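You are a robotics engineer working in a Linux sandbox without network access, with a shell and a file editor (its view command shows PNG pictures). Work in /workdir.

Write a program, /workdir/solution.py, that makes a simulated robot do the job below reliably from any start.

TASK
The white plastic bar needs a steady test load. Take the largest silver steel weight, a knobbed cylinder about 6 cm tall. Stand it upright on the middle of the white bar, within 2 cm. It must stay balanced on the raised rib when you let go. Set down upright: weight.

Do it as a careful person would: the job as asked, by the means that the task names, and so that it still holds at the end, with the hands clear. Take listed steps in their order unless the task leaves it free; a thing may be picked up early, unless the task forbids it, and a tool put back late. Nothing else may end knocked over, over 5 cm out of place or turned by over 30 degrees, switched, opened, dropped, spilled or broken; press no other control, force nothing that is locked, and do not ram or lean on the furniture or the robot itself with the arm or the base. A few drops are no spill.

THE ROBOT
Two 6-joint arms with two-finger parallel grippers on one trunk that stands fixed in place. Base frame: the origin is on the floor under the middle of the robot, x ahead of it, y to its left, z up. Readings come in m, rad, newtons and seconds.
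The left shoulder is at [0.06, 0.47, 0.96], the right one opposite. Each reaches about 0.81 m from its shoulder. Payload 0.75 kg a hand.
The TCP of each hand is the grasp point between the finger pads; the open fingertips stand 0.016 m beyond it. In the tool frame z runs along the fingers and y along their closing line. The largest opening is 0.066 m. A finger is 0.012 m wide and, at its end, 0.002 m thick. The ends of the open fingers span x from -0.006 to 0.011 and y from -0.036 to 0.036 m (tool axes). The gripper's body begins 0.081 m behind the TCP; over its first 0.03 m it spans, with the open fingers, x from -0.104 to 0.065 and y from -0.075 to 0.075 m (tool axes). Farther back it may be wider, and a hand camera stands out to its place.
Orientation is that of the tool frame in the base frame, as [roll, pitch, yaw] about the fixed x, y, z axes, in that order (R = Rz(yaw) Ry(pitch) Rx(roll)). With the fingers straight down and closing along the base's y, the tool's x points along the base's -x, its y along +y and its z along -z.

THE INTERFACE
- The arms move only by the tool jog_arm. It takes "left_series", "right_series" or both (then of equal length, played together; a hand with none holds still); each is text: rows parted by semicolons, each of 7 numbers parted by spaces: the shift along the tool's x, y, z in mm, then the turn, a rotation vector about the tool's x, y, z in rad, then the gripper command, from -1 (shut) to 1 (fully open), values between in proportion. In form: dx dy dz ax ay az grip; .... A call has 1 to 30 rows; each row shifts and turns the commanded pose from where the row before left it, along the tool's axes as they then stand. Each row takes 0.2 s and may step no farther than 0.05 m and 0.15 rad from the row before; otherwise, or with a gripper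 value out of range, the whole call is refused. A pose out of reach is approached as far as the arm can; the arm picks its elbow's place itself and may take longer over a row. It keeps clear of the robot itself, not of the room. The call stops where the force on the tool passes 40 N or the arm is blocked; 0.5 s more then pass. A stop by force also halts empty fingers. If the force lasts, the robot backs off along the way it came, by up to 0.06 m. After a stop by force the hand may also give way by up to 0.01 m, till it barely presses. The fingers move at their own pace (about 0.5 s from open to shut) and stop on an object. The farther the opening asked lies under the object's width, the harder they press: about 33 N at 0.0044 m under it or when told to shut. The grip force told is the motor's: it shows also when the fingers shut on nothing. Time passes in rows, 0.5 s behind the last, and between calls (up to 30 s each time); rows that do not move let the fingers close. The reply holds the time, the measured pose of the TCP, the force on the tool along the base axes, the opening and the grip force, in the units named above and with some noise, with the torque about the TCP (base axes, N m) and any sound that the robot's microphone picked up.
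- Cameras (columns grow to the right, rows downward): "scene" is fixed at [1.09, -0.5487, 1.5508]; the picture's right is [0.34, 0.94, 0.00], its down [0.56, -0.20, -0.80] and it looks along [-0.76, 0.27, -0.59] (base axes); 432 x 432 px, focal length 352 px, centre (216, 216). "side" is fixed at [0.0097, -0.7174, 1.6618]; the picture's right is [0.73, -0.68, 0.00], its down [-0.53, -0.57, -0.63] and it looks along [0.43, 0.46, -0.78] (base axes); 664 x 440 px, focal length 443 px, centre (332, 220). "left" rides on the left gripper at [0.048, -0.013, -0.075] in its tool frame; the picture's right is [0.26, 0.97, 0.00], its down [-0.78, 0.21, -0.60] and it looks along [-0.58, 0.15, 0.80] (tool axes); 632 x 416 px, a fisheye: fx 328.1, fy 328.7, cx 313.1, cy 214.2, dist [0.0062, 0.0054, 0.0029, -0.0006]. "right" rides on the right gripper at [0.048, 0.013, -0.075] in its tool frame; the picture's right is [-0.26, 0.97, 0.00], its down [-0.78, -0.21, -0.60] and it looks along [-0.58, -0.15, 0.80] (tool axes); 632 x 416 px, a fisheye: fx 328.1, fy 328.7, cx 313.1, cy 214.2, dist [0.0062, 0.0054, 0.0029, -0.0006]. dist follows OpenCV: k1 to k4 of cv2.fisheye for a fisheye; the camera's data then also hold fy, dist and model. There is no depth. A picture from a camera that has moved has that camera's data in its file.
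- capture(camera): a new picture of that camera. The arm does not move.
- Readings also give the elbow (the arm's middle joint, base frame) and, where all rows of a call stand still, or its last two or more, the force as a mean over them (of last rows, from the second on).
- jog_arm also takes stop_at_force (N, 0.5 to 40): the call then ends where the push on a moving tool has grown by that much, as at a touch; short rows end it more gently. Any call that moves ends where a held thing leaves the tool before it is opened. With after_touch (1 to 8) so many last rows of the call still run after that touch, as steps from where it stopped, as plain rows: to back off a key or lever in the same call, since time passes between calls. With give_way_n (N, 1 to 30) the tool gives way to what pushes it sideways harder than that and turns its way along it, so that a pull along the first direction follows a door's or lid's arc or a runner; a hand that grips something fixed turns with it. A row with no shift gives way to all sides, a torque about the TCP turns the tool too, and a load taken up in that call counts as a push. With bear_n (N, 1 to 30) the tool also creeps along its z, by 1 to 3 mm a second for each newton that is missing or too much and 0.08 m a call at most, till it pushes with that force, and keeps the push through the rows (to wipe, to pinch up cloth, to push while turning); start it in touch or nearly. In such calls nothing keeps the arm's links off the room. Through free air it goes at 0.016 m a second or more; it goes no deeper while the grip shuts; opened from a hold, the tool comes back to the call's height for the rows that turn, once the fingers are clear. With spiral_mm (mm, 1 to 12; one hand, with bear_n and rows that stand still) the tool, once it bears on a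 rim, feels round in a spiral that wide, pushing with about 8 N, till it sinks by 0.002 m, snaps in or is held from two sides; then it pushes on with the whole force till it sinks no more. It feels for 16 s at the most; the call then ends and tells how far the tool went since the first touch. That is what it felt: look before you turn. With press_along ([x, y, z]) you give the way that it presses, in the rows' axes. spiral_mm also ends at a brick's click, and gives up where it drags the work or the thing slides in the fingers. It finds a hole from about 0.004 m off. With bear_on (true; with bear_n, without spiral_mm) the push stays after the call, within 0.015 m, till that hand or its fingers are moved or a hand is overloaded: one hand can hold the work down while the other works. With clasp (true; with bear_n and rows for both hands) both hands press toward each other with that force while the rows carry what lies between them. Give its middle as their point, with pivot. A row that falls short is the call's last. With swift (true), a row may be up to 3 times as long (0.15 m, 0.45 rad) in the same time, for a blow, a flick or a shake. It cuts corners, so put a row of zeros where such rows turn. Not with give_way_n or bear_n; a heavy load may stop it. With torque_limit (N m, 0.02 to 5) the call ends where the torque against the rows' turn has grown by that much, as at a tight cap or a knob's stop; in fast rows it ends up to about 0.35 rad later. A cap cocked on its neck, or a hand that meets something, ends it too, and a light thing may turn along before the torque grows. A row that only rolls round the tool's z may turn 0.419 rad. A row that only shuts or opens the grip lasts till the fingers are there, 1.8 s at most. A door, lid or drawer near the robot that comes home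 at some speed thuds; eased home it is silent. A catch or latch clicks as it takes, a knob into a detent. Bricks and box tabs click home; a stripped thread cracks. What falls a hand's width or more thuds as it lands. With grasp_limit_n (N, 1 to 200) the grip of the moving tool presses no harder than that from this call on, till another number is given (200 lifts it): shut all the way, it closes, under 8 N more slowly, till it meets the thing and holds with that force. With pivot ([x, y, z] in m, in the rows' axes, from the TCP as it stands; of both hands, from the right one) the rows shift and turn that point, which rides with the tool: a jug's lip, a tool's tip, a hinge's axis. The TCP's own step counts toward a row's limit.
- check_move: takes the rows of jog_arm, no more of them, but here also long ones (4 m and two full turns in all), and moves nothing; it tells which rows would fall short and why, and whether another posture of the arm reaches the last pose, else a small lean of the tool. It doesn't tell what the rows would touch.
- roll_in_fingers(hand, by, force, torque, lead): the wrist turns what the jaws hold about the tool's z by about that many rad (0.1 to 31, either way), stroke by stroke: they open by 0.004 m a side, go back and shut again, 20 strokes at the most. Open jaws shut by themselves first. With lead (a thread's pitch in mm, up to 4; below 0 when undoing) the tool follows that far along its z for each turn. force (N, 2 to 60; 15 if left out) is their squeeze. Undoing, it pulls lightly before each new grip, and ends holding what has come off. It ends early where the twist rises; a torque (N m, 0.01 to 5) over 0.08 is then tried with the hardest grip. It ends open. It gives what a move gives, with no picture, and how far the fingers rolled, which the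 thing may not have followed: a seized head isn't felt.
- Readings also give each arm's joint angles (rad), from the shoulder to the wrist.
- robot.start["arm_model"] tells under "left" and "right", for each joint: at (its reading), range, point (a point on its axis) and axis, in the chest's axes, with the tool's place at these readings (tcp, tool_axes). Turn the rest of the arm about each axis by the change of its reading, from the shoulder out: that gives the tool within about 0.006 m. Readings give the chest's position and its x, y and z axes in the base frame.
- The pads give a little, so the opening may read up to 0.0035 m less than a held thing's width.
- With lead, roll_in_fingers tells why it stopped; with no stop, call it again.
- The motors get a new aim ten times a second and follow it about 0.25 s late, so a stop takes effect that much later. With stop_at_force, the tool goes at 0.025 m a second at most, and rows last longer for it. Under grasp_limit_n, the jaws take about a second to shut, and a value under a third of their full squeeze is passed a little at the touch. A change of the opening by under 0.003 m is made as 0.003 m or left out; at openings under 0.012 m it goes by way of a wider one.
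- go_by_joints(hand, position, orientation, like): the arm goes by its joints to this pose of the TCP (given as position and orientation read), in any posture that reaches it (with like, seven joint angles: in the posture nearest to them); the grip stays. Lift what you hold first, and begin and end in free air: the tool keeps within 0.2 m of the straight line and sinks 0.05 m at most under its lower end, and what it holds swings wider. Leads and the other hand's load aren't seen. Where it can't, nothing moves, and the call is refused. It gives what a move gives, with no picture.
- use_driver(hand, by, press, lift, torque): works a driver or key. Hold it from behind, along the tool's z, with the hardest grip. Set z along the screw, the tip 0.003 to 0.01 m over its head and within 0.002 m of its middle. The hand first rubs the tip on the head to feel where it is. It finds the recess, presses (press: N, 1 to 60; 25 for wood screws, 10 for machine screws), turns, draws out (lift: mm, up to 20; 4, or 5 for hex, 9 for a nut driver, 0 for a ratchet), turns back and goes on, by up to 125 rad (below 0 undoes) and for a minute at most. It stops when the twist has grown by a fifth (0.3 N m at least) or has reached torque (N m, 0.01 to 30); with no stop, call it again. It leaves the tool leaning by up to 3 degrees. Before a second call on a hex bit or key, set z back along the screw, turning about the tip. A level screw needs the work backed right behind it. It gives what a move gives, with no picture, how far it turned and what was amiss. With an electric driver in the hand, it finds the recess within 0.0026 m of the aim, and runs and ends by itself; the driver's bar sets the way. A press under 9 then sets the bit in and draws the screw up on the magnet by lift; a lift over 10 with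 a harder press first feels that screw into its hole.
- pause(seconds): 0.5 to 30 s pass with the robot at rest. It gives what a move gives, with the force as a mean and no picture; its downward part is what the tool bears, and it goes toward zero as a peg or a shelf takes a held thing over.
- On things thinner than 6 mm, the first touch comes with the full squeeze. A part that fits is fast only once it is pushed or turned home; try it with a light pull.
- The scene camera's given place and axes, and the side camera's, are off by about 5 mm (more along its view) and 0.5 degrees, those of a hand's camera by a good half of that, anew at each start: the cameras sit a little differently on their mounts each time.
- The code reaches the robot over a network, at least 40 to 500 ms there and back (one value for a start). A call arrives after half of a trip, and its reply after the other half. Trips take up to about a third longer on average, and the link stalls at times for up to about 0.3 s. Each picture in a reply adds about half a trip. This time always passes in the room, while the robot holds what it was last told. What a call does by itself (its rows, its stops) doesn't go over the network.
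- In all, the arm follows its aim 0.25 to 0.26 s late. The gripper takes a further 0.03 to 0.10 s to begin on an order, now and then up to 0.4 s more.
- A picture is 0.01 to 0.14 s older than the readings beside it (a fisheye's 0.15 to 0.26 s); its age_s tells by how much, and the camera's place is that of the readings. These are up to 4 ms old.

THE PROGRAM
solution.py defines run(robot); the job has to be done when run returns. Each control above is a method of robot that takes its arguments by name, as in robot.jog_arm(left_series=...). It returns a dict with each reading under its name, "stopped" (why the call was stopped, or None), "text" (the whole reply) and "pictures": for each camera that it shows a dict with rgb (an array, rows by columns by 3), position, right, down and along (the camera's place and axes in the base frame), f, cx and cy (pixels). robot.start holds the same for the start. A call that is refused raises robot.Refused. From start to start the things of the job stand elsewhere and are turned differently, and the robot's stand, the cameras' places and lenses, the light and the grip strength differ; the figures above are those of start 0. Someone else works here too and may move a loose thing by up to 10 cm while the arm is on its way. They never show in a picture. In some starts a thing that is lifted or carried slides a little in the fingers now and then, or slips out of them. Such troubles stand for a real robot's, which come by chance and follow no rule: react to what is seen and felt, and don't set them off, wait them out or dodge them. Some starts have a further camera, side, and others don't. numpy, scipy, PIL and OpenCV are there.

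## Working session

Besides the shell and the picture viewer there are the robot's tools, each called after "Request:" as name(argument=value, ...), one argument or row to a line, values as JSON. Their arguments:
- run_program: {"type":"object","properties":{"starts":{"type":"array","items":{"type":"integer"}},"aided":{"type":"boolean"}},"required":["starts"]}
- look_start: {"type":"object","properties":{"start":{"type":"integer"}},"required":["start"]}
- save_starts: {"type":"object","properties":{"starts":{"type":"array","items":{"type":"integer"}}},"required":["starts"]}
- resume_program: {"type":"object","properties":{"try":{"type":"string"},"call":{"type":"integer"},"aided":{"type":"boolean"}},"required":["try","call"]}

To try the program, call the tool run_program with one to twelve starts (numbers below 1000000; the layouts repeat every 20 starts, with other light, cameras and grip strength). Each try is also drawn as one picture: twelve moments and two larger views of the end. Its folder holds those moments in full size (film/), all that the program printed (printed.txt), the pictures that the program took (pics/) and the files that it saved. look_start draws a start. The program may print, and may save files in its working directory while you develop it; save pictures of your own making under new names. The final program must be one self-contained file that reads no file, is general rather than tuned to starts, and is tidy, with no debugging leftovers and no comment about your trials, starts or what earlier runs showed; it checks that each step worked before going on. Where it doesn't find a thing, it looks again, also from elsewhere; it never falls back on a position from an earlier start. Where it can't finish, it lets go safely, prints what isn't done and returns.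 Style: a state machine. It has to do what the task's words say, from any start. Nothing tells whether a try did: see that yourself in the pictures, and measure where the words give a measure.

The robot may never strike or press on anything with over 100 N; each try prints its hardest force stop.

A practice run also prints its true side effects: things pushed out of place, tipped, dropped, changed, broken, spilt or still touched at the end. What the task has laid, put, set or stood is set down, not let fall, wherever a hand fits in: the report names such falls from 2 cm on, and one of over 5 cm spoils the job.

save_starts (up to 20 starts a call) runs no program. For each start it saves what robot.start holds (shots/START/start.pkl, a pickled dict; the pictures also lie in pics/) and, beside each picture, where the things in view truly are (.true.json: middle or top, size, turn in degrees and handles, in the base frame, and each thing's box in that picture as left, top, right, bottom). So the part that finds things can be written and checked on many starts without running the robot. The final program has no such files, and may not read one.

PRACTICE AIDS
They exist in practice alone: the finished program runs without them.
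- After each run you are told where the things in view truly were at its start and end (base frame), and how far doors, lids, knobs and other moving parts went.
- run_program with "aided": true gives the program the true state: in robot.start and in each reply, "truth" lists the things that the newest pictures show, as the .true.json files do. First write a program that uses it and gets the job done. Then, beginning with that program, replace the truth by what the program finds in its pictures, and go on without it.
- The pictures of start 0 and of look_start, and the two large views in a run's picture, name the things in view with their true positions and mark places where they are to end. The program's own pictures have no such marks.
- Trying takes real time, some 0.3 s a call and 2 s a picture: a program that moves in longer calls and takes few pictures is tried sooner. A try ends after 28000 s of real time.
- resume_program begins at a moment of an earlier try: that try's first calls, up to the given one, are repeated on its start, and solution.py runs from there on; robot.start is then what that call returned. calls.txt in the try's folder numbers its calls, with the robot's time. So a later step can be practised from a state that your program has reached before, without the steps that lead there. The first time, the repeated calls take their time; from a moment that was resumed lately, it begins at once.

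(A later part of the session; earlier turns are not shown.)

```bash
cd /workdir && cat vis.py
```

```text
"""Stands the largest steel test weight upright on the middle of the white bar's rib.

Both things are found by fitting their outlines to the pictures. The arms are soft and their readings are
off, so every fine move is steered by what the hand's camera shows. The job itself is the state machine Job.
"""
import collections
import contextlib
import enum
import itertools

import cv2
import numpy as np
from scipy.spatial.transform import Rotation

UP = np.array([0.0, 0.0, 1.0])
BENCH_Z = 0.80                              # height of the bench top; the fits allow for some centimetres
WORK_AREA = ((0.20, 0.85), (-0.75, 0.75))   # x and y range in which things are sought


# ---------------------------------------------------------------- geometry

def unit(v):
    return v / np.maximum(np.linalg.norm(v, axis=-1, keepdims=True), 1e-12)


def apart(a, b):
    """The level distance between two points."""
    return float(np.linalg.norm((a - b)[:2]))


def wrapped(angle):
    return (angle + np.pi) % (2 * np.pi) - np.pi


def level(v):
    return v * [1.0, 1.0, 0.0]


def turn(rotvec):
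    return Rotation.from_rotvec(rotvec).as_matrix()


def rotvec_of(matrix):
    return Rotation.from_matrix(matrix).as_rotvec()


def angle_between(a, b):
    return float(np.arccos(np.clip(unit(a) @ unit(b), -1, 1)))


def swing(a, b):
    """The smallest rotation that takes direction a to direction b."""
    return turn(unit(np.cross(a, b)) * angle_between(a, b))


def ring(radius, z, count, phase=0.0):
    """Points on a level circle, and the circle's direction at each."""
    t = phase + np.arange(count) * 2 * np.pi / max(count, 1)
    return np.c_[radius * np.cos(t), radius * np.sin(t), np.full(count, z)], np.c_[-np.sin(t), np.cos(t), 0 * t]


def slab(start, way, low, high):
    """Where rays enter and leave the range from low to high."""
    way = np.where(np.abs(way) < 1e-9, 1e-9, way)
    a, b = (low - start) / way, (high - start) / way
    return np.minimum(a, b), np.maximum(a, b)


class Pose:
    """A frame: its origin p and its axes, the columns of R."""

    def __init__(self, p, R=None):
        self.p = np.array(p, float)
        self.R = np.eye(3) if R is None else np.array(R, float)

    @property
    def axis(self):
        return self.R[:, 2]

    def out(self, points):
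        return points @ self.R.T + self.p

    def into(self, points):
        return (points - self.p) @ self.R

    def __matmul__(self, other):
        return Pose(self.out(other.p), self.R @ other.R)

    def inverse(self):
        return Pose(-self.p @ self.R, self.R.T)

    def shifted(self, by):
        return Pose(self.p + by, self.R)

    def turned(self, matrix, about):
        return Pose(about + matrix @ (self.p - about), matrix @ self.R)


# ---------------------------------------------------------------- the two things
# Each has its origin in the middle of its underside and z upward.

class Weight:
    """The large knobbed cylinder."""

    RADIUS, HEIGHT = 0.019, 0.062
    SIZE, CONTRAST, MIDDLE = 0.038, 2.5, np.array([0.0, 0.0, 0.03])
    RIMS = ((0.019, 0.0005), (0.019, 0.047), (0.018, 0.048), (0.01025, 0.048),
            (0.0161, 0.0559), (0.0167, 0.0593))                                      # radius, height
    WALLS = ((0.019, 0.0005, 0.047), (0.01025, 0.048, 0.0559), (0.0163, 0.0559, 0.0593))  # radius, from, to
    SOLIDS = WALLS + ((0.018, 0.0, 0.048), (0.0117, 0.0593, 0.0607))
    TOP = np.vstack([ring(radius, 0.062, 8)[0] for radius in (0.005, 0.011)])
    AROUND = np.vstack([ring(radius, 0.0, 20)[0] for radius in (0.028, 0.038)])
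    BRIGHTER = 1.5

    @classmethod
    def lowest(cls, pose):
        """The height of its lowest point."""
        return pose.p[2] - cls.RADIUS * np.linalg.norm(level(pose.axis))

    @classmethod
    def hides(cls, points, eye, margin):
        way = eye - points
        a = (way[:, :2] ** 2).sum(1) + 1e-12
        b = (points[:, :2] * way[:, :2]).sum(1)
        hidden = np.zeros(len(points), bool)
        for radius, low, high in cls.SOLIDS:
            half = np.sqrt(np.maximum(b * b - a * ((points[:, :2] ** 2).sum(1) - (radius + margin) ** 2), 0))
            near, far = slab(points[:, 2], way[:, 2], low - margin, high + margin)
            hidden |= np.maximum(np.maximum(near, (-b - half) / a), 0) < np.minimum(far, (-b + half) / a)
        return hidden

    @classmethod
    def edges(cls, eye, spacing):
        facing = np.arctan2(eye[1], eye[0])
        parts = [ring(radius, z, int(2 * np.pi * radius / spacing), facing) for radius, z in cls.RIMS]
        for radius, low, high in cls.WALLS:
            limb = np.arccos(min(1.0, radius / max(np.hypot(eye[0], eye[1]), 1e-6)))
            z = np.arange(low + spacing / 2, high, spacing)[:, None]
            for t in (facing - limb, facing + limb):
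                parts.append((ring(radius, 0.0, 1, t)[0] + z * UP, np.tile(UP, (len(z), 1))))
        return np.vstack([p for p, _ in parts]), np.vstack([w for _, w in parts])

    @classmethod
    def colour_match(cls, view, pose, others):
        """Near 1 where the surface is plain grey, as steel that mirrors a grey room is."""
        skin = np.vstack([ring(cls.RADIUS, z, 16)[0] for z in (0.008, 0.018, 0.028, 0.038)] + [cls.TOP])
        colours = view.colours(cls, pose, skin, others)
        if len(colours) < 8:
            return 0.0
        tint = np.ptp(colours / view.cast, axis=1) / (colours.mean(1) + 25)
        return float(np.clip(1.6 - 4.0 * tint.mean(), 0, 1))


class FallenWeight(Weight):
    """The weight on its side, with x upward."""

    TOP = np.array([[0.019 * np.cos(t), 0.019 * np.sin(t), z] for t in (-0.5, 0.0, 0.5) for z in (0.01, 0.025, 0.04)])
    AROUND = ring(1.0, 1.0, 32)[0][:, ::-1] * [-0.019, 0.04, 0.055] + Weight.MIDDLE


class Bar:
    """The white bar: a plate on four black screws, with a rib along x."""

    HEIGHT, RIB_HALF_WIDTH = 0.037, 0.006
    SIZE, CONTRAST, MIDDLE = 0.068, 8.0, np.array([0.0, 0.0, 0.02])
    SOLIDS = np.array([[[-0.0595, -0.03375, 0.0092], [0.0595, 0.03375, 0.0187]],
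                       [[-0.0508, -RIB_HALF_WIDTH, 0.0187], [0.0508, RIB_HALF_WIDTH, HEIGHT]]])
    SCREWS = np.array([[i * 0.0543, j * 0.0285, 0.0187] for i in (-1, 1) for j in (-1, 1)])
    TOP = np.array([[x, y, z] for x in np.linspace(-0.046, 0.046, 9) for y, z in (
        (-0.029, 0.019), (-0.018, 0.019), (0.0, 0.037), (0.018, 0.019), (0.029, 0.019))])
    AROUND = ring(1.0, 0.0, 32)[0] * [0.092, 0.066, 0.0]
    BRIGHTER = 2.4

    @classmethod
    def distance(cls, pose, points):
        """From the bar to the nearest of these points."""
        points = pose.into(points).reshape(-1, 1, 3)
        return float(np.linalg.norm(points - np.clip(points, cls.SOLIDS[:, 0], cls.SOLIDS[:, 1]), axis=2).min())

    @classmethod
    def hides(cls, points, eye, margin):
        hidden = np.zeros(len(points), bool)
        for low, high in cls.SOLIDS:
            near, far = slab(points, eye - points, low - margin, high + margin)
            hidden |= np.maximum(near.max(1), 0) < far.min(1)
        return hidden

    @classmethod
    def edges(cls, eye, spacing):
        head, around = ring(0.002, 0.0, int(np.clip(0.025 / spacing, 2, 10)))
        parts = [(screw + head, around) for screw in cls.SCREWS]
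        for low, high in cls.SOLIDS:
            for axis in range(3):
                count = max(1, int((high[axis] - low[axis]) / spacing))
                along = low[axis] + (np.arange(count) + 0.5) / count * (high[axis] - low[axis])
                for one, other in ((low, low), (low, high), (high, low), (high, high)):
                    line = np.empty((count, 3))
                    line[:, axis], line[:, axis - 1], line[:, axis - 2] = along, one[axis - 1], other[axis - 2]
                    parts.append((line, np.tile(np.eye(3)[axis], (count, 1))))
        return np.vstack([p for p, _ in parts]), np.vstack([w for _, w in parts])

    @classmethod
    def colour_match(cls, view, pose, others):
        """Near 1 where the upper faces are white: all over, or in part if other things may shade them."""
        colours = view.colours(cls, pose, cls.TOP, others)
        if len(colours) < 3:
            return 0.0
        light = (colours / view.cast).min(1)
        white = np.mean(light > max(0.55 * np.percentile(light, 90), 100))
        return float(min(white * (5 if others else 1), 1.0))


# ---------------------------------------------------------------- pictures

class View:
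    """One picture with its camera."""

    PAD = 120

    def __init__(self, picture):
        self.rgb = picture["rgb"].astype(np.float32)
        axes = np.c_[picture["right"], picture["down"], picture["along"]]
        self.camera = Pose(picture["position"], Rotation.from_matrix(axes).as_matrix())
        self.focal = np.array([picture["f"], picture.get("fy", picture["f"])])
        self.centre = np.array([picture["cx"], picture["cy"]]) - 0.5
        self.dist = list(picture["dist"]) if picture.get("model") == "fisheye" else None
        self.on_hand = self.dist is not None    # only the hands carry fisheyes; their poses are less sure
        self.grey = cv2.GaussianBlur(self.rgb.mean(2), (0, 0), 0.6)
        usual = np.median(self.rgb[::4, ::4].reshape(-1, 3), axis=0) + 1
        self.cast = usual / usual.mean()
        self.free = np.zeros(self.grey.shape, np.uint8)
        self.free[3:-3, 3:-3] = 1
        self.fields = {}

    def mask_fingers(self, tool, opening):
        """Leaves out the pixels that the hand's own fingers cover."""
        for side in (-1, 1):
            tip, root = ([[x, side * (opening / 2 + y), z] for x in xs for y in (0.0005, thick)]
                         for xs, thick, z in (((-0.005, 0.007), 0.003, 0.016), ((-0.025, 0.02), 0.035, -0.05)))
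            sections = [np.array(tip) * (1 - t) + np.array(root) * t for t in np.linspace(0, 1, 6)]
            for pair in zip(sections, sections[1:]):
                pixels = np.round(self.project(tool.out(np.vstack(pair)))).astype(np.int32)
                cv2.fillConvexPoly(self.free, cv2.convexHull(pixels), 0)

    def project(self, points):
        q = self.camera.into(points)
        if self.dist is None:
            return q[..., :2] / np.maximum(q[..., 2:], 1e-3) * self.focal + self.centre
        off = np.maximum(np.hypot(q[..., 0], q[..., 1]), 1e-9)
        angle = np.minimum(np.arctan2(off, q[..., 2]), 1.6)
        bent = angle * np.polyval(self.dist[::-1] + [1.0], angle * angle)
        return q[..., :2] * (bent / off)[..., None] * self.focal + self.centre

    def rays(self, pixels):
        xy = (pixels - self.centre) / self.focal
        if self.dist is None:
            return unit(np.c_[xy, np.ones(len(xy))]) @ self.camera.R.T
        angle = bent = np.maximum(np.linalg.norm(xy, axis=1), 1e-9)
        for _ in range(5):
            angle = bent / np.polyval(self.dist[::-1] + [1.0], angle * angle)
        return np.c_[xy * (np.sin(angle) / bent)[:, None], np.cos(angle)] @ self.camera.R.T

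    def pixel_size(self, point):
        return max(np.linalg.norm(point - self.camera.p), 0.05) / self.focal[0]

    @staticmethod
    def sample(image, pixels, mode=cv2.INTER_LINEAR):
        shape = pixels.shape[:-1] + image.shape[2:]
        if not pixels.size:
            return np.zeros(shape, image.dtype)
        return cv2.remap(image, pixels.reshape(len(pixels), -1, 2).astype(np.float32), None, mode).reshape(shape)

    def sees(self, pixels):
        return self.sample(self.free, pixels, cv2.INTER_NEAREST) > 0

    def unhidden(self, model, pose, points, others):
        shown = ~model.hides(points, pose.into(self.camera.p), -0.0003)
        for other, place in others:
            shown &= ~other.hides(place.into(pose.out(points)), place.into(self.camera.p), 0.001)
        return shown

    def colours(self, model, pose, points, others):
        pixels = self.project(pose.out(points[self.unhidden(model, pose, points, others)]))
        return self.sample(self.rgb, pixels[self.sees(pixels)])

    def outline(self, model, pose, spacing=4.0, others=()):
        """The model's visible edge points, their pixels, and the direction across the edge at each."""
        points, ways = model.edges(pose.into(self.camera.p), spacing * self.pixel_size(pose.p))
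        shown = self.unhidden(model, pose, points, others)
        points, ways = pose.out(points[shown]), ways[shown] @ pose.R.T
        pixels = self.project(points)
        along = self.project(points + 1e-4 * ways) - pixels
        return points, pixels, unit(along[:, ::-1] * [-1, 1])

    def field(self, shrink, contrast):
        """The edge directions of the shrunk picture as doubled angles, so that their sign doesn't count."""
        if (shrink, contrast) not in self.fields:
            grey = cv2.GaussianBlur(self.grey, (0, 0), 0.5 * shrink)[::shrink, ::shrink]
            gx, gy = (cv2.Sobel(grey, cv2.CV_32F, *order, scale=1 / 8) for order in ((1, 0), (0, 1)))
            gain = self.free[::shrink, ::shrink] / (gx * gx + gy * gy + contrast ** 2)
            both = np.dstack([(gx * gx - gy * gy) * gain, 2 * gx * gy * gain])
            self.fields[shrink, contrast] = np.pad(both, ((self.PAD,) * 2, (self.PAD,) * 2, (0, 0)))
        return self.fields[shrink, contrast]

    def nearest_edges(self, pixels, normals, reach, length):
        """For each outline pixel: how far off the likeliest edge lies, and how clear it is (0 to 1)."""
        steps = np.arange(-np.ceil(2 * reach) - 2, np.ceil(2 * reach) + 2.1, 0.5)
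        across = pixels[:, None] + steps[:, None] * normals[:, None]
        along = (normals[:, ::-1] * [-1, 1])[:, None]
        profile = sum(self.sample(self.grey, across + k * along) for k in np.linspace(-length, length, 5)) / 5
        slope = np.abs(profile[:, 3:] - profile[:, :-3])
        before, here, after = slope[:, :-2], slope[:, 1:-1], slope[:, 2:]
        offset = steps[2:-3] + 0.25 + 0.25 * (after - before) / np.maximum(2 * here - before - after, 1e-3)
        clearness = here ** 2 / (here ** 2 + 12.0) * ((here >= before) & (here > after))
        merit = clearness * here ** 0.3 * np.exp(-0.5 * (offset / reach) ** 2)
        best = np.arange(len(pixels)), merit.argmax(1)
        return np.clip(offset[best], -3 * reach, 3 * reach), clearness[best]


# ---------------------------------------------------------------- finding things in a picture

class Match:
    """A pose of a model, how well the picture bears it out (0 to 1), and the share of it that is in view."""

    def __init__(self, pose, score=0.0, seen=0.0):
        self.pose, self.score, self.seen = pose, score, seen
        self.doubt = 0.005      # of its place, as far as the camera's own place is unsure


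def best_of(matches, fallback=None):
    return max(matches, key=lambda m: m.score, default=Match(fallback))


def shares(pixels, normals):
    """Weights for outline points such that edges which fall on each other in the picture count once."""
    between = pixels[:, None] - pixels
    across = (between * normals[:, None]).sum(2) ** 2
    along = (between ** 2).sum(2) - across
    return 1 / (np.exp(-across / 4.5 - along / 18) * (normals @ normals.T) ** 2 + 1e-9).sum(1)


def fit(view, model, pose, anchor, slack, others=()):
    """Pulls the model's outline onto the picture's edges. The pose is tied to anchor by slack (m, rad)."""
    stiffness = np.repeat(np.array(slack, float) ** -2, 3)
    length = np.clip(0.05 * model.SIZE / view.pixel_size(pose.p), 1.5, 3.0)
    for reach in (4, 3, 2, 2, 1.5, 1, 1):
        points, pixels, normals = view.outline(model, pose, others=others)
        seen = view.sees(pixels)
        if seen.sum() < 12:
            return Match(pose)
        points, pixels, normals = points[seen], pixels[seen], normals[seen]
        offset, clearness = view.nearest_edges(pixels, normals, reach, length)
        middle = pose.out(model.MIDDLE)
        motions = np.array([np.broadcast_to(a, points.shape) for a in np.eye(3)]
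                           + [np.cross(a, points - middle) for a in np.eye(3)])
        jacobian = ((view.project(points + 1e-5 * motions) - pixels) * normals).sum(2).T / 1e-5
        strayed = np.r_[middle - anchor.out(model.MIDDLE), rotvec_of(pose.R @ anchor.R.T)]
        step = np.zeros(6)
        for _ in range(4):
            trust = clearness / (1 + ((offset - jacobian @ step) / (0.6 * reach)) ** 2) ** 2
            step = np.linalg.solve(jacobian.T @ (jacobian * trust[:, None]) + np.diag(stiffness),
                                   jacobian.T @ (trust * offset) - stiffness * strayed)
        pose = pose.turned(turn(step[3:]), middle).shifted(step[:3])
    share = shares(pixels, normals)
    on_edges = np.sum(share * clearness * np.exp(-0.5 * ((offset - jacobian @ step) / 0.7) ** 2)) / (share.sum() + 3)
    return Match(pose, float(on_edges) * model.colour_match(view, pose, others), float(seen.mean()))


def slide(view, model, pose, reach, others=(), peaks=2):
    """Slides the model's outline over the picture by up to reach (m) and gives the best places."""
    pixel = view.pixel_size(pose.p)
    shrink = int(np.clip(round(model.SIZE / pixel / 35), 1, 6))
    span = int(np.clip(reach / pixel / shrink, 2, view.PAD // 2 - 1))
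    _, pixels, normals = view.outline(model, pose, 2.5 * shrink, others)
    field = view.field(shrink, model.CONTRAST)
    cells = np.round(pixels / shrink).astype(int) + view.PAD - span
    inside = ((cells >= 0) & (cells + 2 * span < field.shape[1::-1])).all(1)
    seen = view.sees(pixels)
    if seen.sum() < 8:
        return []
    cells, (nx, ny) = cells[inside], normals[inside].T
    windows = np.lib.stride_tricks.sliding_window_view(field, (2 * span + 1, 2 * span + 1), (0, 1))
    score = np.einsum("nk,nkij->ij", np.c_[nx * nx - ny * ny, 2 * nx * ny].astype(np.float32),
                      windows[cells[:, 1], cells[:, 0]]) / len(pixels)
    rows, columns = np.nonzero(score >= cv2.dilate(score, np.ones((3, 3))))
    middle = pixels[seen].mean(0)
    found = []
    for k in np.argsort(-score[rows, columns])[:peaks]:
        before, after = view.rays(np.array([middle, middle + shrink * (np.array([columns[k], rows[k]]) - span)]))
        moved = pose.turned(swing(before, after), view.camera.p)
        found.append(Match(Pose(moved.p, pose.R), float(score[rows[k], columns[k]])))
    return found


def distinct(matches, gap, count):
    """The best matches that lie some way apart from each other."""
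    kept = []
    for match in sorted(matches, key=lambda m: -m.score):
        if all(np.linalg.norm(match.pose.p - k.pose.p) + 0.05 * np.linalg.norm(match.pose.R - k.pose.R) > gap
               for k in kept):
            kept.append(match)
            if len(kept) == count:
                break
    return kept


def track(view, model, guess, reach, lean, others=()):
    """Finds a thing that is known to about reach (m) and lean (rad)."""
    middle = guess.out(model.MIDDLE)
    sight, depth = unit(middle - view.camera.p), np.linalg.norm(middle - view.camera.p)
    slack = (reach, lean)
    leans = [np.zeros(3)] + ([s * lean * a for a in np.eye(3) for s in (-1, 1)] if lean > 0.03 else [])
    depths = np.linspace(-reach, reach, 2 * int(np.ceil(reach / (0.04 * depth))) + 1)
    rough = [m for d in depths for r in leans
             for m in slide(view, model, guess.turned(turn(r), middle).shifted(d * sight), reach, others)]
    rough = [m for r in distinct(rough, 0.002, 8) for m in slide(view, model, r.pose, 0.0, others, 1)]
    best = best_of(fit(view, model, pose, guess, slack, others) for pose in [guess] + [m.pose for m in rough])
    dice = np.random.default_rng(0)
    for _ in range(8):
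        shaken = best.pose.turned(turn(dice.normal(0, min(lean, 0.03), 3)), best.pose.out(model.MIDDLE))
        shaken = shaken.shifted(dice.normal(0, 3 * view.pixel_size(middle), 3))
        best = best_of([best, fit(view, model, shaken, guess, slack, others)])
    return best


def bench_spots(view, step, z):
    """Points of a grid over the bench that the picture shows from above."""
    (x0, x1), (y0, y1) = WORK_AREA
    spots = np.array([[x, y, z] for x in np.arange(x0, x1, step) for y in np.arange(y0, y1, step)])
    pixels = view.project(spots + 0.03 * UP)
    height, width = view.grey.shape
    shown = ((pixels > 0) & (pixels < [width, height])).all(1)
    return spots[shown & (unit(view.camera.p - spots)[:, 2] > 0.2)]


def onto_level(view, model, pose, z):
    """The pose moved along the line of sight until its origin lies at height z."""
    sight = pose.out(model.MIDDLE) - view.camera.p
    return pose.shifted(sight * (z - pose.p[2]) / min(sight[2], -1e-3))


def bench_grey(view):
    """The brightness of the bare bench in this picture."""
    pixels = view.project(bench_spots(view, 0.02, BENCH_Z))
    greys = view.sample(view.grey, pixels[view.sees(pixels)])
    return float(np.median(greys if len(greys) else view.grey))


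def stands_out(view, model, pose, bench):
    """Near 1 for a thing that has bare bench around it and a top that is brighter than the bench."""
    around, top = (view.colours(model, pose, points, ()).mean(1) for points in (model.AROUND, model.TOP))
    if len(around) < 6 or len(top) < 3:
        return 0.0
    bare = np.mean((np.abs(around - np.median(around)) < 0.3 * bench) & (around < 1.9 * bench))
    brighter = np.percentile(top, 70) / max(np.median(around), 10)
    return float(np.clip(0.3 + bare, 0, 1) * np.clip(brighter / model.BRIGHTER, 0, 1))


def seek(view, model, seeds, reach, count=10):
    """Tries the model near each seed pose and gives the fitted matches, best first."""
    bench = bench_grey(view)
    rough = []
    for seed in seeds:
        for match in slide(view, model, seed, reach):
            match.pose = onto_level(view, model, match.pose, seed.p[2])
            if np.linalg.norm(match.pose.p - seed.p) < 1.5 * reach:
                match.score *= stands_out(view, model, match.pose, bench)
                rough.append(match)
    slack = (0.015, 0.07) if view.on_hand else (0.005, 0.015)
    fits = [fit(view, model, m.pose, m.pose, slack) for m in distinct(rough, 0.012, 2 * count)]
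    if view.on_hand:
        fits = [track(view, model, m.pose, 0.012, 0.06) for m in distinct(fits, 0.03, 3)]
    for match in fits:
        match.score *= stands_out(view, model, match.pose, bench)
        match.doubt = slack[0]
    return distinct([m for m in fits if m.seen > 0.5], 0.03, count)


def levels(view):
    """Heights at which the bench may seem to lie in this picture."""
    return [BENCH_Z - 0.018, BENCH_Z, BENCH_Z + 0.018] if view.on_hand else [BENCH_Z]


def seek_weight(view):
    return seek(view, Weight, [Pose(spot) for z in levels(view) for spot in bench_spots(view, 0.045, z)], 0.035)


def seek_fallen_weight(view, near):
    """Tries the weight on its side, turned every way, around the place where it was last seen."""
    turns = [turn(yaw * UP) @ turn([0.0, -np.pi / 2, 0.0]) for yaw in np.arange(16) * np.pi / 8]
    spots = [spot for z in levels(view) for spot in bench_spots(view, 0.05, z + Weight.RADIUS)]
    seeds = [Pose(spot - R @ Weight.MIDDLE, R) for spot in spots if apart(spot, near) < 0.25 for R in turns]
    return seek(view, FallenWeight, seeds, 0.035)


def seek_bar(view):
    """Tries the bar, turned every way, on each white patch of about its size."""
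    light = cv2.GaussianBlur((view.rgb / view.cast).min(2), (0, 0), 1.0)
    patches = []
    for white in (110, 150, 190):
        _, _, stats, middles = cv2.connectedComponentsWithStats((light > white).astype(np.uint8))
        for area, ray in zip(stats[1:, cv2.CC_STAT_AREA], view.rays(middles[1:])):
            if ray[2] < -0.2:
                spot = view.camera.p + ray * (BENCH_Z + 0.02 - view.camera.p[2]) / ray[2]
                size = area * view.pixel_size(spot) ** 2 / (0.008 * -ray[2] + 0.002)
                within = all(low < c < high for c, (low, high) in zip(spot, WORK_AREA))
                if within and 0.3 < size < 2.0 and all(np.linalg.norm(spot - p) > 0.015 for p in patches):
                    patches.append(spot)
    seeds = [onto_level(view, Bar, Pose(spot - Bar.MIDDLE, turn(yaw * UP)), z)
             for spot in patches for z in levels(view) for yaw in np.arange(18) * np.pi / 18]
    return seek(view, Bar, seeds, 0.025)
```

```bash
cd /workdir && sed -n 1,420p job.py
```

```text
def follow(view, model, guess, reach, others=()):
    """The pose of a thing that is within reach of the guess, or None if it is not there."""
    lean = 0.02 + 2 * reach
    if reach < 0.012:
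        match = track(view, model, guess, reach, lean, others)
    else:
        starts = [guess] + [guess.shifted(by) for by in ring(0.6 * reach, 0.0, 4, np.pi / 4)[0]]
        match = best_of(track(view, model, start, 0.6 * reach, lean, others) for start in starts)
    strayed = match.pose.p - guess.p
    near = np.linalg.norm(strayed) < 0.006 + 1.5 * reach and abs(strayed[2]) < 0.006 + 0.7 * reach
    near = near and angle_between(match.pose.axis, guess.axis) < 0.05 + 1.5 * lean
    return match.pose if near and match.seen > 0.12 and match.score > min(0.34 + 4 * reach, 0.46) else None


def fallen(pose):
    return pose.axis[2] < 0.5


def settling(pose):
    """The rotation that sets a thing's axis upright, or level if the thing has fallen."""
    return swing(pose.axis, level(pose.axis) if fallen(pose) else UP)


def agreed(matches, last_seen):
    """The pose that several pictures bear out best together, or None. Far from the last one it takes more proof."""
    best, support = None, 0.12
    for match in matches:
        near = [m for m in matches
                if apart(m.pose.p, match.pose.p) < 0.03 and angle_between(m.pose.axis, match.pose.axis) < 0.5]
        votes = np.array([max(m.score - 0.36, 1e-3) for m in near])
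        if last_seen is not None and apart(match.pose.p, last_seen.p) > 0.16:
            votes *= 0.4
        if votes.sum() > support:
            trust = votes / [m.doubt ** 2 for m in near]
            best = Pose(np.average([m.pose.p for m in near], 0, trust), near[trust.argmax()].pose.R)
            support = votes.sum()
    return None if best is None else best.turned(settling(best), best.p)


def is_bare(views, spot, radius):
    """Whether some picture shows nothing but bench around the spot. Each view comes with the bench's grey."""
    disc = np.vstack([ring(r, 0.0, 16)[0] for r in np.linspace(0.15, 1.0, 6)])
    for view, bench in views:
        pixels = view.project(spot + disc * (radius + 0.025 * view.on_hand))
        greys = view.sample(view.grey, pixels)
        if view.sees(pixels).all() and np.ptp(greys) < 0.35 * bench and abs(greys.mean() - bench) < 0.25 * bench:
            return True
    return False


# ---------------------------------------------------------------- the arms

class Hindered(Exception):
    """A move ended early."""


class Arm:
    """One arm. Its joints are soft, so each move adds what is still missing to the commanded pose."""

    OPEN = 0.066
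    BENDS = np.radians([10, 110])   # of the wrist; a straight one can't follow a path
    MOST_TWIST = 2.8                # of the two joints on either side of that bend
    PLAY = 0.03                     # at the least, by which the shoulder lags when it turns back

    def __init__(self, robot, side):
        self.robot, self.side = robot, side
        model = robot.start["arm_model"][side]
        chest = Pose(robot.start["chest position"], np.transpose(robot.start["chest axes"]))
        chain = chest.out(np.array([model["point"][1], model["point"][3], model["point"][5], model["tcp"]]))
        self.shoulder = chain[0]
        self.upper_arm, self.forearm, self.hand = np.linalg.norm(np.diff(chain, axis=0), axis=1)
        self.trim = np.eye(3)       # turns the orientation that is read into the one that the camera shows
        self.lead = np.eye(3)       # turns the wanted orientation into the one to command
        self.tension = 0.0          # the share of the shoulder's play that is taken up toward lifting
        self.note(robot.start)
        self.aim, self.grip, self.home = self.reading, self.opening, self.joints

    def note(self, reply):
        orientation = Rotation.from_euler("xyz", reply[self.side + "_orientation"]).as_matrix()
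        self.reading = Pose(reply[self.side + "_position"], orientation)
        self.opening, self.squeeze = reply[self.side + "_grip_width"], reply[self.side + "_grip_force"]
        self.joints = list(reply[self.side + "_joint angles"])
        self.upthrust = reply[self.side + "_contact_force"][2]

    @property
    def pose(self):
        return Pose(self.reading.p, self.trim @ self.reading.R)

    @property
    def holds(self):
        return self.grip == 0 and self.squeeze > 3 and self.opening > 0.012

    def bearing(self, point):
        return np.arctan2(*(point - self.shoulder)[1::-1])

    def place(self, bearing, reach, z):
        return np.r_[self.shoulder[:2] + reach * np.array([np.cos(bearing), np.sin(bearing)]), z]

    def sweep(self, start, end):
        """The rotation vector of the turn round the shoulder from one point to another."""
        return wrapped(self.bearing(end) - self.bearing(start)) * UP

    def tool_at(self, point, pitch, swerve=0.0):
        """The fingers point away from the shoulder, pitch off straight down and swerve to the left."""
        heading = turn((self.bearing(point) + swerve) * UP)
        return Pose(point, heading @ turn([0.0, np.pi - pitch, 0.0]))

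    def stretch(self, tool):
        """How far the wrist is from the shoulder at this pose."""
        return float(np.linalg.norm(tool.p - self.hand * tool.axis - self.shoulder))

    def links(self, tool):
        """The directions of the upper arm and the forearm at this pose, and of the elbow's axis."""
        line, stretch = unit(tool.p - self.hand * tool.axis - self.shoulder), self.stretch(tool)
        cosine = (stretch ** 2 + self.forearm ** 2 - self.upper_arm ** 2) / (2 * stretch * self.forearm)
        left = unit(np.cross(UP, line))
        forearm = turn(left * np.arccos(min(cosine, 1.0))) @ line
        return unit(stretch * line - self.forearm * forearm), forearm, left

    def wrist_allows(self, tool):
        _, forearm, left = self.links(tool)
        wrist = np.array([np.cross(left, forearm), left, forearm]) @ tool.R
        twists = np.arctan2([wrist[1, 2], wrist[2, 1]], [wrist[0, 2], -wrist[2, 0]])
        return self.BENDS[0] < angle_between(forearm, tool.axis) < self.BENDS[1] and max(abs(twists)) < self.MOST_TWIST

    def path(self, start, end, step, twist):
        """Poses from start to end that sweep round the shoulder."""
        sweep = self.sweep(start.p, end.p)
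        unswept = end.turned(turn(-sweep), self.shoulder)
        way, rest = unswept.p - start.p, rotvec_of(start.R.T @ unswept.R)
        length = np.linalg.norm(way) + np.linalg.norm(sweep) * apart(end.p, self.shoulder)
        count = int(max(length / step, (np.linalg.norm(rest) + np.linalg.norm(sweep)) / twist)) + 1
        return [Pose(start.p + t * way, start.R @ turn(t * rest)).turned(turn(t * sweep), self.shoulder)
                for t in np.arange(1, count + 1) / count]

    def accept(self, reply):
        self.note(reply)
        if reply["stopped"] or "out of reach" in reply["text"]:
            self.aim, self.grip = self.reading, 0.0 if self.holds else self.opening
            raise Hindered(reply["stopped"] or "a pose is out of reach")

    def play(self, poses):
        for first in range(0, len(poses), 30):
            part, rows = poses[first:first + 30], []
            for before, pose in zip([self.aim] + part, part):
                change = before.inverse() @ pose
                row = [*(1000 * change.p), *rotvec_of(change.R), np.clip(2 * self.grip / self.OPEN - 1, -1, 1)]
                rows.append(" ".join(f"{number:.5f}" for number in row))
            reply = self.robot.jog_arm(**{self.side + "_series": ";".join(rows)})
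            self.aim = part[-1]
            self.accept(reply)

    def move(self, goal, speed=0.08):
        target = Pose(self.aim.p + goal.p - self.reading.p, goal.R @ self.lead)
        lag, play = self.aim.p[2] - self.reading.p[2], self.PLAY * apart(self.reading.p, self.shoulder)
        take_up = np.zeros(3)
        if self.holds:
            speed = min(speed, 0.03 if max(self.stretch(goal), self.stretch(self.pose)) > 0.49 else 0.06)
            before, after = self.links(self.pose)[0], self.links(goal)[0]
            if abs(np.arcsin(after[2]) - np.arcsin(before[2])) > 0.01:
                take_up = (int(after[2] > before[2]) - self.tension) * play * UP
        target = target.shifted(take_up)
        self.play(self.path(self.aim.shifted(take_up), target, 0.2 * speed, 0.08) + [target])
        self.tension = np.clip(self.tension + (self.aim.p[2] - self.reading.p[2] - lag) / play, 0, 1)

    def travel(self, goal):
        """A long move through free air. A wrist that has flipped or wound up is unwound on the way."""
        twist, bend, roll = self.joints[-3:]
        if bend > 0 and max(abs(twist), abs(roll)) < self.MOST_TWIST:
            self.move(goal, 0.18)
        else:
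            orientation = Rotation.from_matrix(goal.R).as_euler("xyz").tolist()
            reply = self.robot.go_by_joints(hand=self.side, position=goal.p.tolist(), orientation=orientation,
                                            like=self.home)
            self.aim = goal
            self.accept(reply)

    def shift(self, by, speed=0.08):
        self.move(Pose(self.reading.p + by, self.aim.R @ self.lead.T), speed)

    def rise_to(self, height):
        for _ in range(5):
            if self.reading.p[2] < height - 0.004:
                self.shift((height - self.reading.p[2] + 0.004) * UP)

    def rise_by(self, height):
        self.rise_to(self.reading.p[2] + height)

        self.grip = opening
        self.play([self.aim] * 4)

    def correct(self, rotation):
        """From the next move on the hand is turned by this much more."""
        self.lead = self.pose.R.T @ rotation @ self.pose.R @ self.lead

    def look(self):
        view = View(self.robot.capture(camera=self.side)["pictures"][self.side])
        view.camera = view.camera.turned(self.trim, self.reading.p)
        view.mask_fingers(self.pose, self.opening)
        return view

    def level_by(self, thing):
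        """Trims the hand's orientation so that this thing rests on a level bench; gives the change of frame."""
        change = settling(thing)
        self.trim = change @ self.trim
        return Pose(np.zeros(3)).turned(change, self.reading.p)


# ---------------------------------------------------------------- planning

GRASP_HEIGHTS = (0.035, 0.043)  # of the fingers over the weight's underside; the higher one clears the bar's plate
CARRY_GAP = 0.014           # of the weight's underside over the bench or the rib
TURNING_HEIGHT = 0.085      # of the fingers over the bench while they turn a fallen weight
MOST_LEAN = 0.92            # of the hand at a fallen weight; with more, the gripper meets the bench
FIRST_DOUBT = 0.03          # how far a thing may seem out of place when a hand's camera first sees it
TRAVEL_Z = BENCH_Z + 0.20
BAR_ZONE = 0.11             # nearer to the bar's middle, a weight has to clear the rib
EASY_STRETCH = 0.54         # nearer to a straight elbow, the joints' friction reads as a collision
LIFT_MARGIN = 0.03          # it does so sooner where the arm lifts the load and draws it in
HEELS = np.array([[0.065, 0.0, -0.09], [-0.104, 0.0, -0.09]])    # of the gripper's body, in the tool frame
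GRIPPER = np.vstack([HEELS] + [[x, side * y, z] for side in (-1, 1) for x, y, z in (
    (0.011, 0.022, 0.016), (0.011, 0.036, 0.016), (-0.006, 0.036, 0.016), (0.015, 0.036, -0.01), (0.015, 0.05, -0.015),
    (-0.015, 0.05, -0.015), (0.02, 0.068, -0.05), (-0.025, 0.068, -0.05), (0.03, 0.075, -0.085))])
STATIONS = ((0.14, 0.07, 0.02), (0.055, 0.055, 0.006), (0.03, 0.03, 0.006),
            (0.014, 0.012, 0.005), (0.0, 0.0, 0.003))   # back from and above the grasp, and how exactly


def station(grasp, back, up):
    """A pose on the way in to a grasp."""
    return grasp.shifted(up * UP - back * level(grasp.axis))


def clears_bench(tool, bar):
    return tool.out(HEELS)[:, 2].min() > bar.p[2] + 0.015


def strain_of(arm, grasp, onward, bar):
    """How hard it is to take the weight and go through the onward poses; infinite if the arm can't.

    It is the arm's largest stretch, with a surcharge where the open gripper comes near to the bar.
    """
    way_in = [station(grasp, back, up) for back, up, _ in STATIONS]
    stretch = max(map(arm.stretch, way_in + onward))
    if stretch > arm.upper_arm + arm.forearm - 0.02 or not all(map(arm.wrist_allows, way_in + onward)):
        return np.inf
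    room = Bar.distance(bar, np.vstack([tool.out(GRIPPER) for tool in way_in]))
    surcharge = 0.08 * max(1 - room / 0.015, 0) ** 2
    return max(stretch, arm.stretch(grasp) + LIFT_MARGIN) + surcharge if clears_bench(grasp, bar) else np.inf


class Stance:
    """An arm and the way its hand is turned while it handles the upright weight."""

    def __init__(self, arm, pitch=0.0, swerve=0.0, height=0.035):
        self.arm, self.pitch, self.swerve, self.height = arm, pitch, swerve, height

    def tool(self, base):
        """The pose that grips a weight standing at base."""
        return self.arm.tool_at(base + self.height * UP, self.pitch, self.swerve)

    def grasp(self, weight):
        return self.tool(weight.p)

    def strain(self, start, end, bar):
        carry_z = bar.p[2] + Bar.HEIGHT + CARRY_GAP
        onward = [self.tool(np.r_[(start + t * (end - start))[:2], carry_z]) for t in np.linspace(0, 1, 6)]
        last = self.tool(end)
        onward += [station(last, back, up) for back, up, _ in STATIONS]
        return strain_of(self.arm, self.tool(start), onward, bar)


def best_stance(arms, start, end, bar):
    """The easiest way to take the weight from start to end, and its strain."""
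    cramped = apart(start, bar.p) < BAR_ZONE + 0.005
    swerves = np.radians([0, -12, 12, -20, 20] + [-35, 35] * cramped)
    choices = itertools.product(arms, np.radians(range(30, 51, 5)), swerves, GRASP_HEIGHTS[:1 + cramped])
    strains = {stance: stance.strain(start, end, bar) for stance in itertools.starmap(Stance, choices)}
    best = min(strains, key=lambda s: max(strains[s], 0.49) + 0.03 * (s.pitch + abs(s.swerve)) + s.height)
    return best, strains[best]


def best_relay(arms, start, bar, views):
    """The easiest way to a bare spot from which the bar is reached well: its stance, strain and spot."""
    relays = [(np.inf, None, np.inf, None)]
    for spot in bar.p + np.vstack([ring(radius, 0.0, 36)[0] for radius in (0.12, 0.15)]):
        if apart(spot, start) < apart(bar.p, start) and is_bare(views, spot, 0.05):
            stance, there = best_stance(arms, start, spot, bar)
            strain = max(there, best_stance(arms, spot, bar.out(Bar.HEIGHT * UP), bar)[1])
            relays.append((max(strain, 0.5) + 0.1 * (apart(spot, start) + apart(spot, bar.p)), stance, strain, spot))
    return min(relays, key=lambda relay: relay[0])[1:]


class Righting:
    """A way to take the fallen weight to a spot near the shoulder.

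    A hand that leans well over the knob stands it up there. Any other lays it down crosswise, so that the
    next grasp can lean that way.
    """

    def __init__(self, arm, lean, roll, flip, spot=None, yaw=0.0):
        self.arm, self.lean, self.roll, self.flip, self.spot, self.yaw = arm, lean, roll, flip, spot, yaw
        self.stands_up = lean > 0.6

    def grasp(self, weight):
        across = unit(np.cross(UP, weight.axis))
        down = np.c_[np.cross(UP, across) * self.flip, across * self.flip, -UP]
        leaning = turn(self.roll * weight.axis) @ turn(self.lean * across) @ down
        return Pose(weight.out(Weight.MIDDLE) + (0.004 + 0.01 * abs(self.roll)) * UP, leaning)

    def turning(self, weight):
        """The rotation that the weight is to make on its way to the spot."""
        rising = swing(weight.axis, UP) if self.stands_up else settling(weight)
        return turn(self.arm.sweep(weight.p, self.spot) + self.yaw * UP) @ rising

    def tools(self, weight):
        """The poses in which the weight is taken and, if the spot is chosen, in which it is left."""
        grasp = self.grasp(weight)
        if self.spot is None:
            return [grasp]
        height = Weight.MIDDLE[2] if self.stands_up else Weight.RADIUS + 0.004
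        return [grasp, Pose(self.spot + height * UP, self.turning(weight) @ grasp.R)]

    def strain(self, weight, bar):
        grasp, *onward = self.tools(weight)
        if onward:
            lengthwise = abs(self.turning(weight) @ weight.axis @ unit(level(self.spot - self.arm.shoulder)))
            if lengthwise > 0.5 or not clears_bench(onward[0], bar):
                return np.inf
            lifted = [Pose(np.r_[pose.p[:2], bar.p[2] + TURNING_HEIGHT], pose.R) for pose in (grasp, onward[0])]
            onward += self.arm.path(*lifted, 0.05, 0.2)
        return strain_of(self.arm, grasp, onward, bar)

    def cost(self, weight, bar, views):
        """Low for an easy reach, a short way and bare bench under the low parts of the gripper."""
        tools = self.tools(weight)
        heels = [heel for tool in tools for heel in tool.out(HEELS) if heel[2] < bar.p[2] + 0.08]
        unsure = sum(not is_bare(views, np.r_[heel[:2], bar.p[2]], 0.05) for heel in heels)
        return (max(self.strain(weight, bar), 0.51) + 0.025 * unsure + 0.04 * (not self.stands_up)
                + 0.03 * abs(self.roll) + 0.005 * abs(self.yaw) + 0.05 * apart(tools[0].p, tools[-1].p))


def best_righting(arms, weight, bar, views):
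    """The easiest way to deal with a fallen weight, and its strain."""
    choices = itertools.product(arms, np.radians(range(-50, 51, 10)), (0.0, -0.2, 0.2), (1, -1))
    grasps = [way for way in itertools.starmap(Righting, choices) if abs(way.lean) + abs(way.roll) < MOST_LEAN]
    ways = []
    for first in sorted(grasps, key=lambda way: way.cost(weight, bar, views))[:6]:
        spots = [first.arm.place(bearing, reach, bar.p[2])
                 for reach in (0.33, 0.38, 0.43) for bearing in np.arange(-1.2, 1.3, 0.15)]
        spots = [spot for spot in spots if apart(spot, bar.p) > 0.18 and is_bare(views, spot, 0.06)]
        ways += [Righting(first.arm, first.lean, first.roll, first.flip, spot, yaw)
                 for spot in sorted(spots, key=lambda spot: apart(spot, weight.p))[:8]
                 for yaw in np.radians(range(-120, 121, 30))]
    best = min(ways, key=lambda way: way.cost(weight, bar, views), default=None)
    return best, np.inf if best is None else best.strain(weight, bar)


# ---------------------------------------------------------------- the job

class State(enum.Enum):
    SURVEY = "find the weight and the bar"
    PLAN = "choose an arm"
    APPROACH = "bring the fingers round the weight"
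    GRASP = "grip the weight"
    CARRY = "carry the weight"
    ALIGN = "bring the weight over the bar"
    LOWER = "lower the weight onto the rib"
    RELEASE = "let go of the weight"
    CHECK = "see that the weight stays on the rib"
    TURN_UP = "turn the fallen weight"
    PUT_BACK = "take the weight away from the bar"
    SET_ASIDE = "set the weight down on the bench"
    RECOVER = "get the hand clear"
    DONE = "done"
    GIVE_UP = "give up"


class Job:
    """The state machine: each state is the method of its name, which gives the next state."""

    VISITS = 16     # to any one state, at the most

    def __init__(self, robot):
        self.robot = robot
        self.arms = [Arm(robot, "left"), Arm(robot, "right")]
        self.fixed_cameras = [name for name in robot.start["pictures"] if name not in ("left", "right")]
        self.stance = Stance(self.arms[0])
        self.weight = self.bar = None
        self.held = None            # the weight's pose in the tool frame
        self.origin = None          # the weight's pose before it was picked up
        self.stopover = None        # where the weight is left for the other arm
        self.weight_doubt = self.bar_doubt = FIRST_DOUBT
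        self.setbacks = 0           # since the weight was picked up

    @property
    def arm(self):
        return self.stance.arm

    @property
    def seat(self):
        return self.bar.out(Bar.HEIGHT * UP)

    @property
    def clearance(self):
        """Of the weight over the bench."""
        return Weight.lowest(self.weight) - Weight.lowest(self.origin)

    @property
    def grips_body(self):
        return self.arm.holds and -0.0045 < self.arm.opening - 2 * Weight.RADIUS < 0.002

    def run(self):
        state, visits = State.SURVEY, collections.Counter()
        while state not in (State.DONE, State.GIVE_UP):
            visits[state] += 1
            if visits[state] > self.VISITS:
                print(f"Tried too often to {state.value}.")
```

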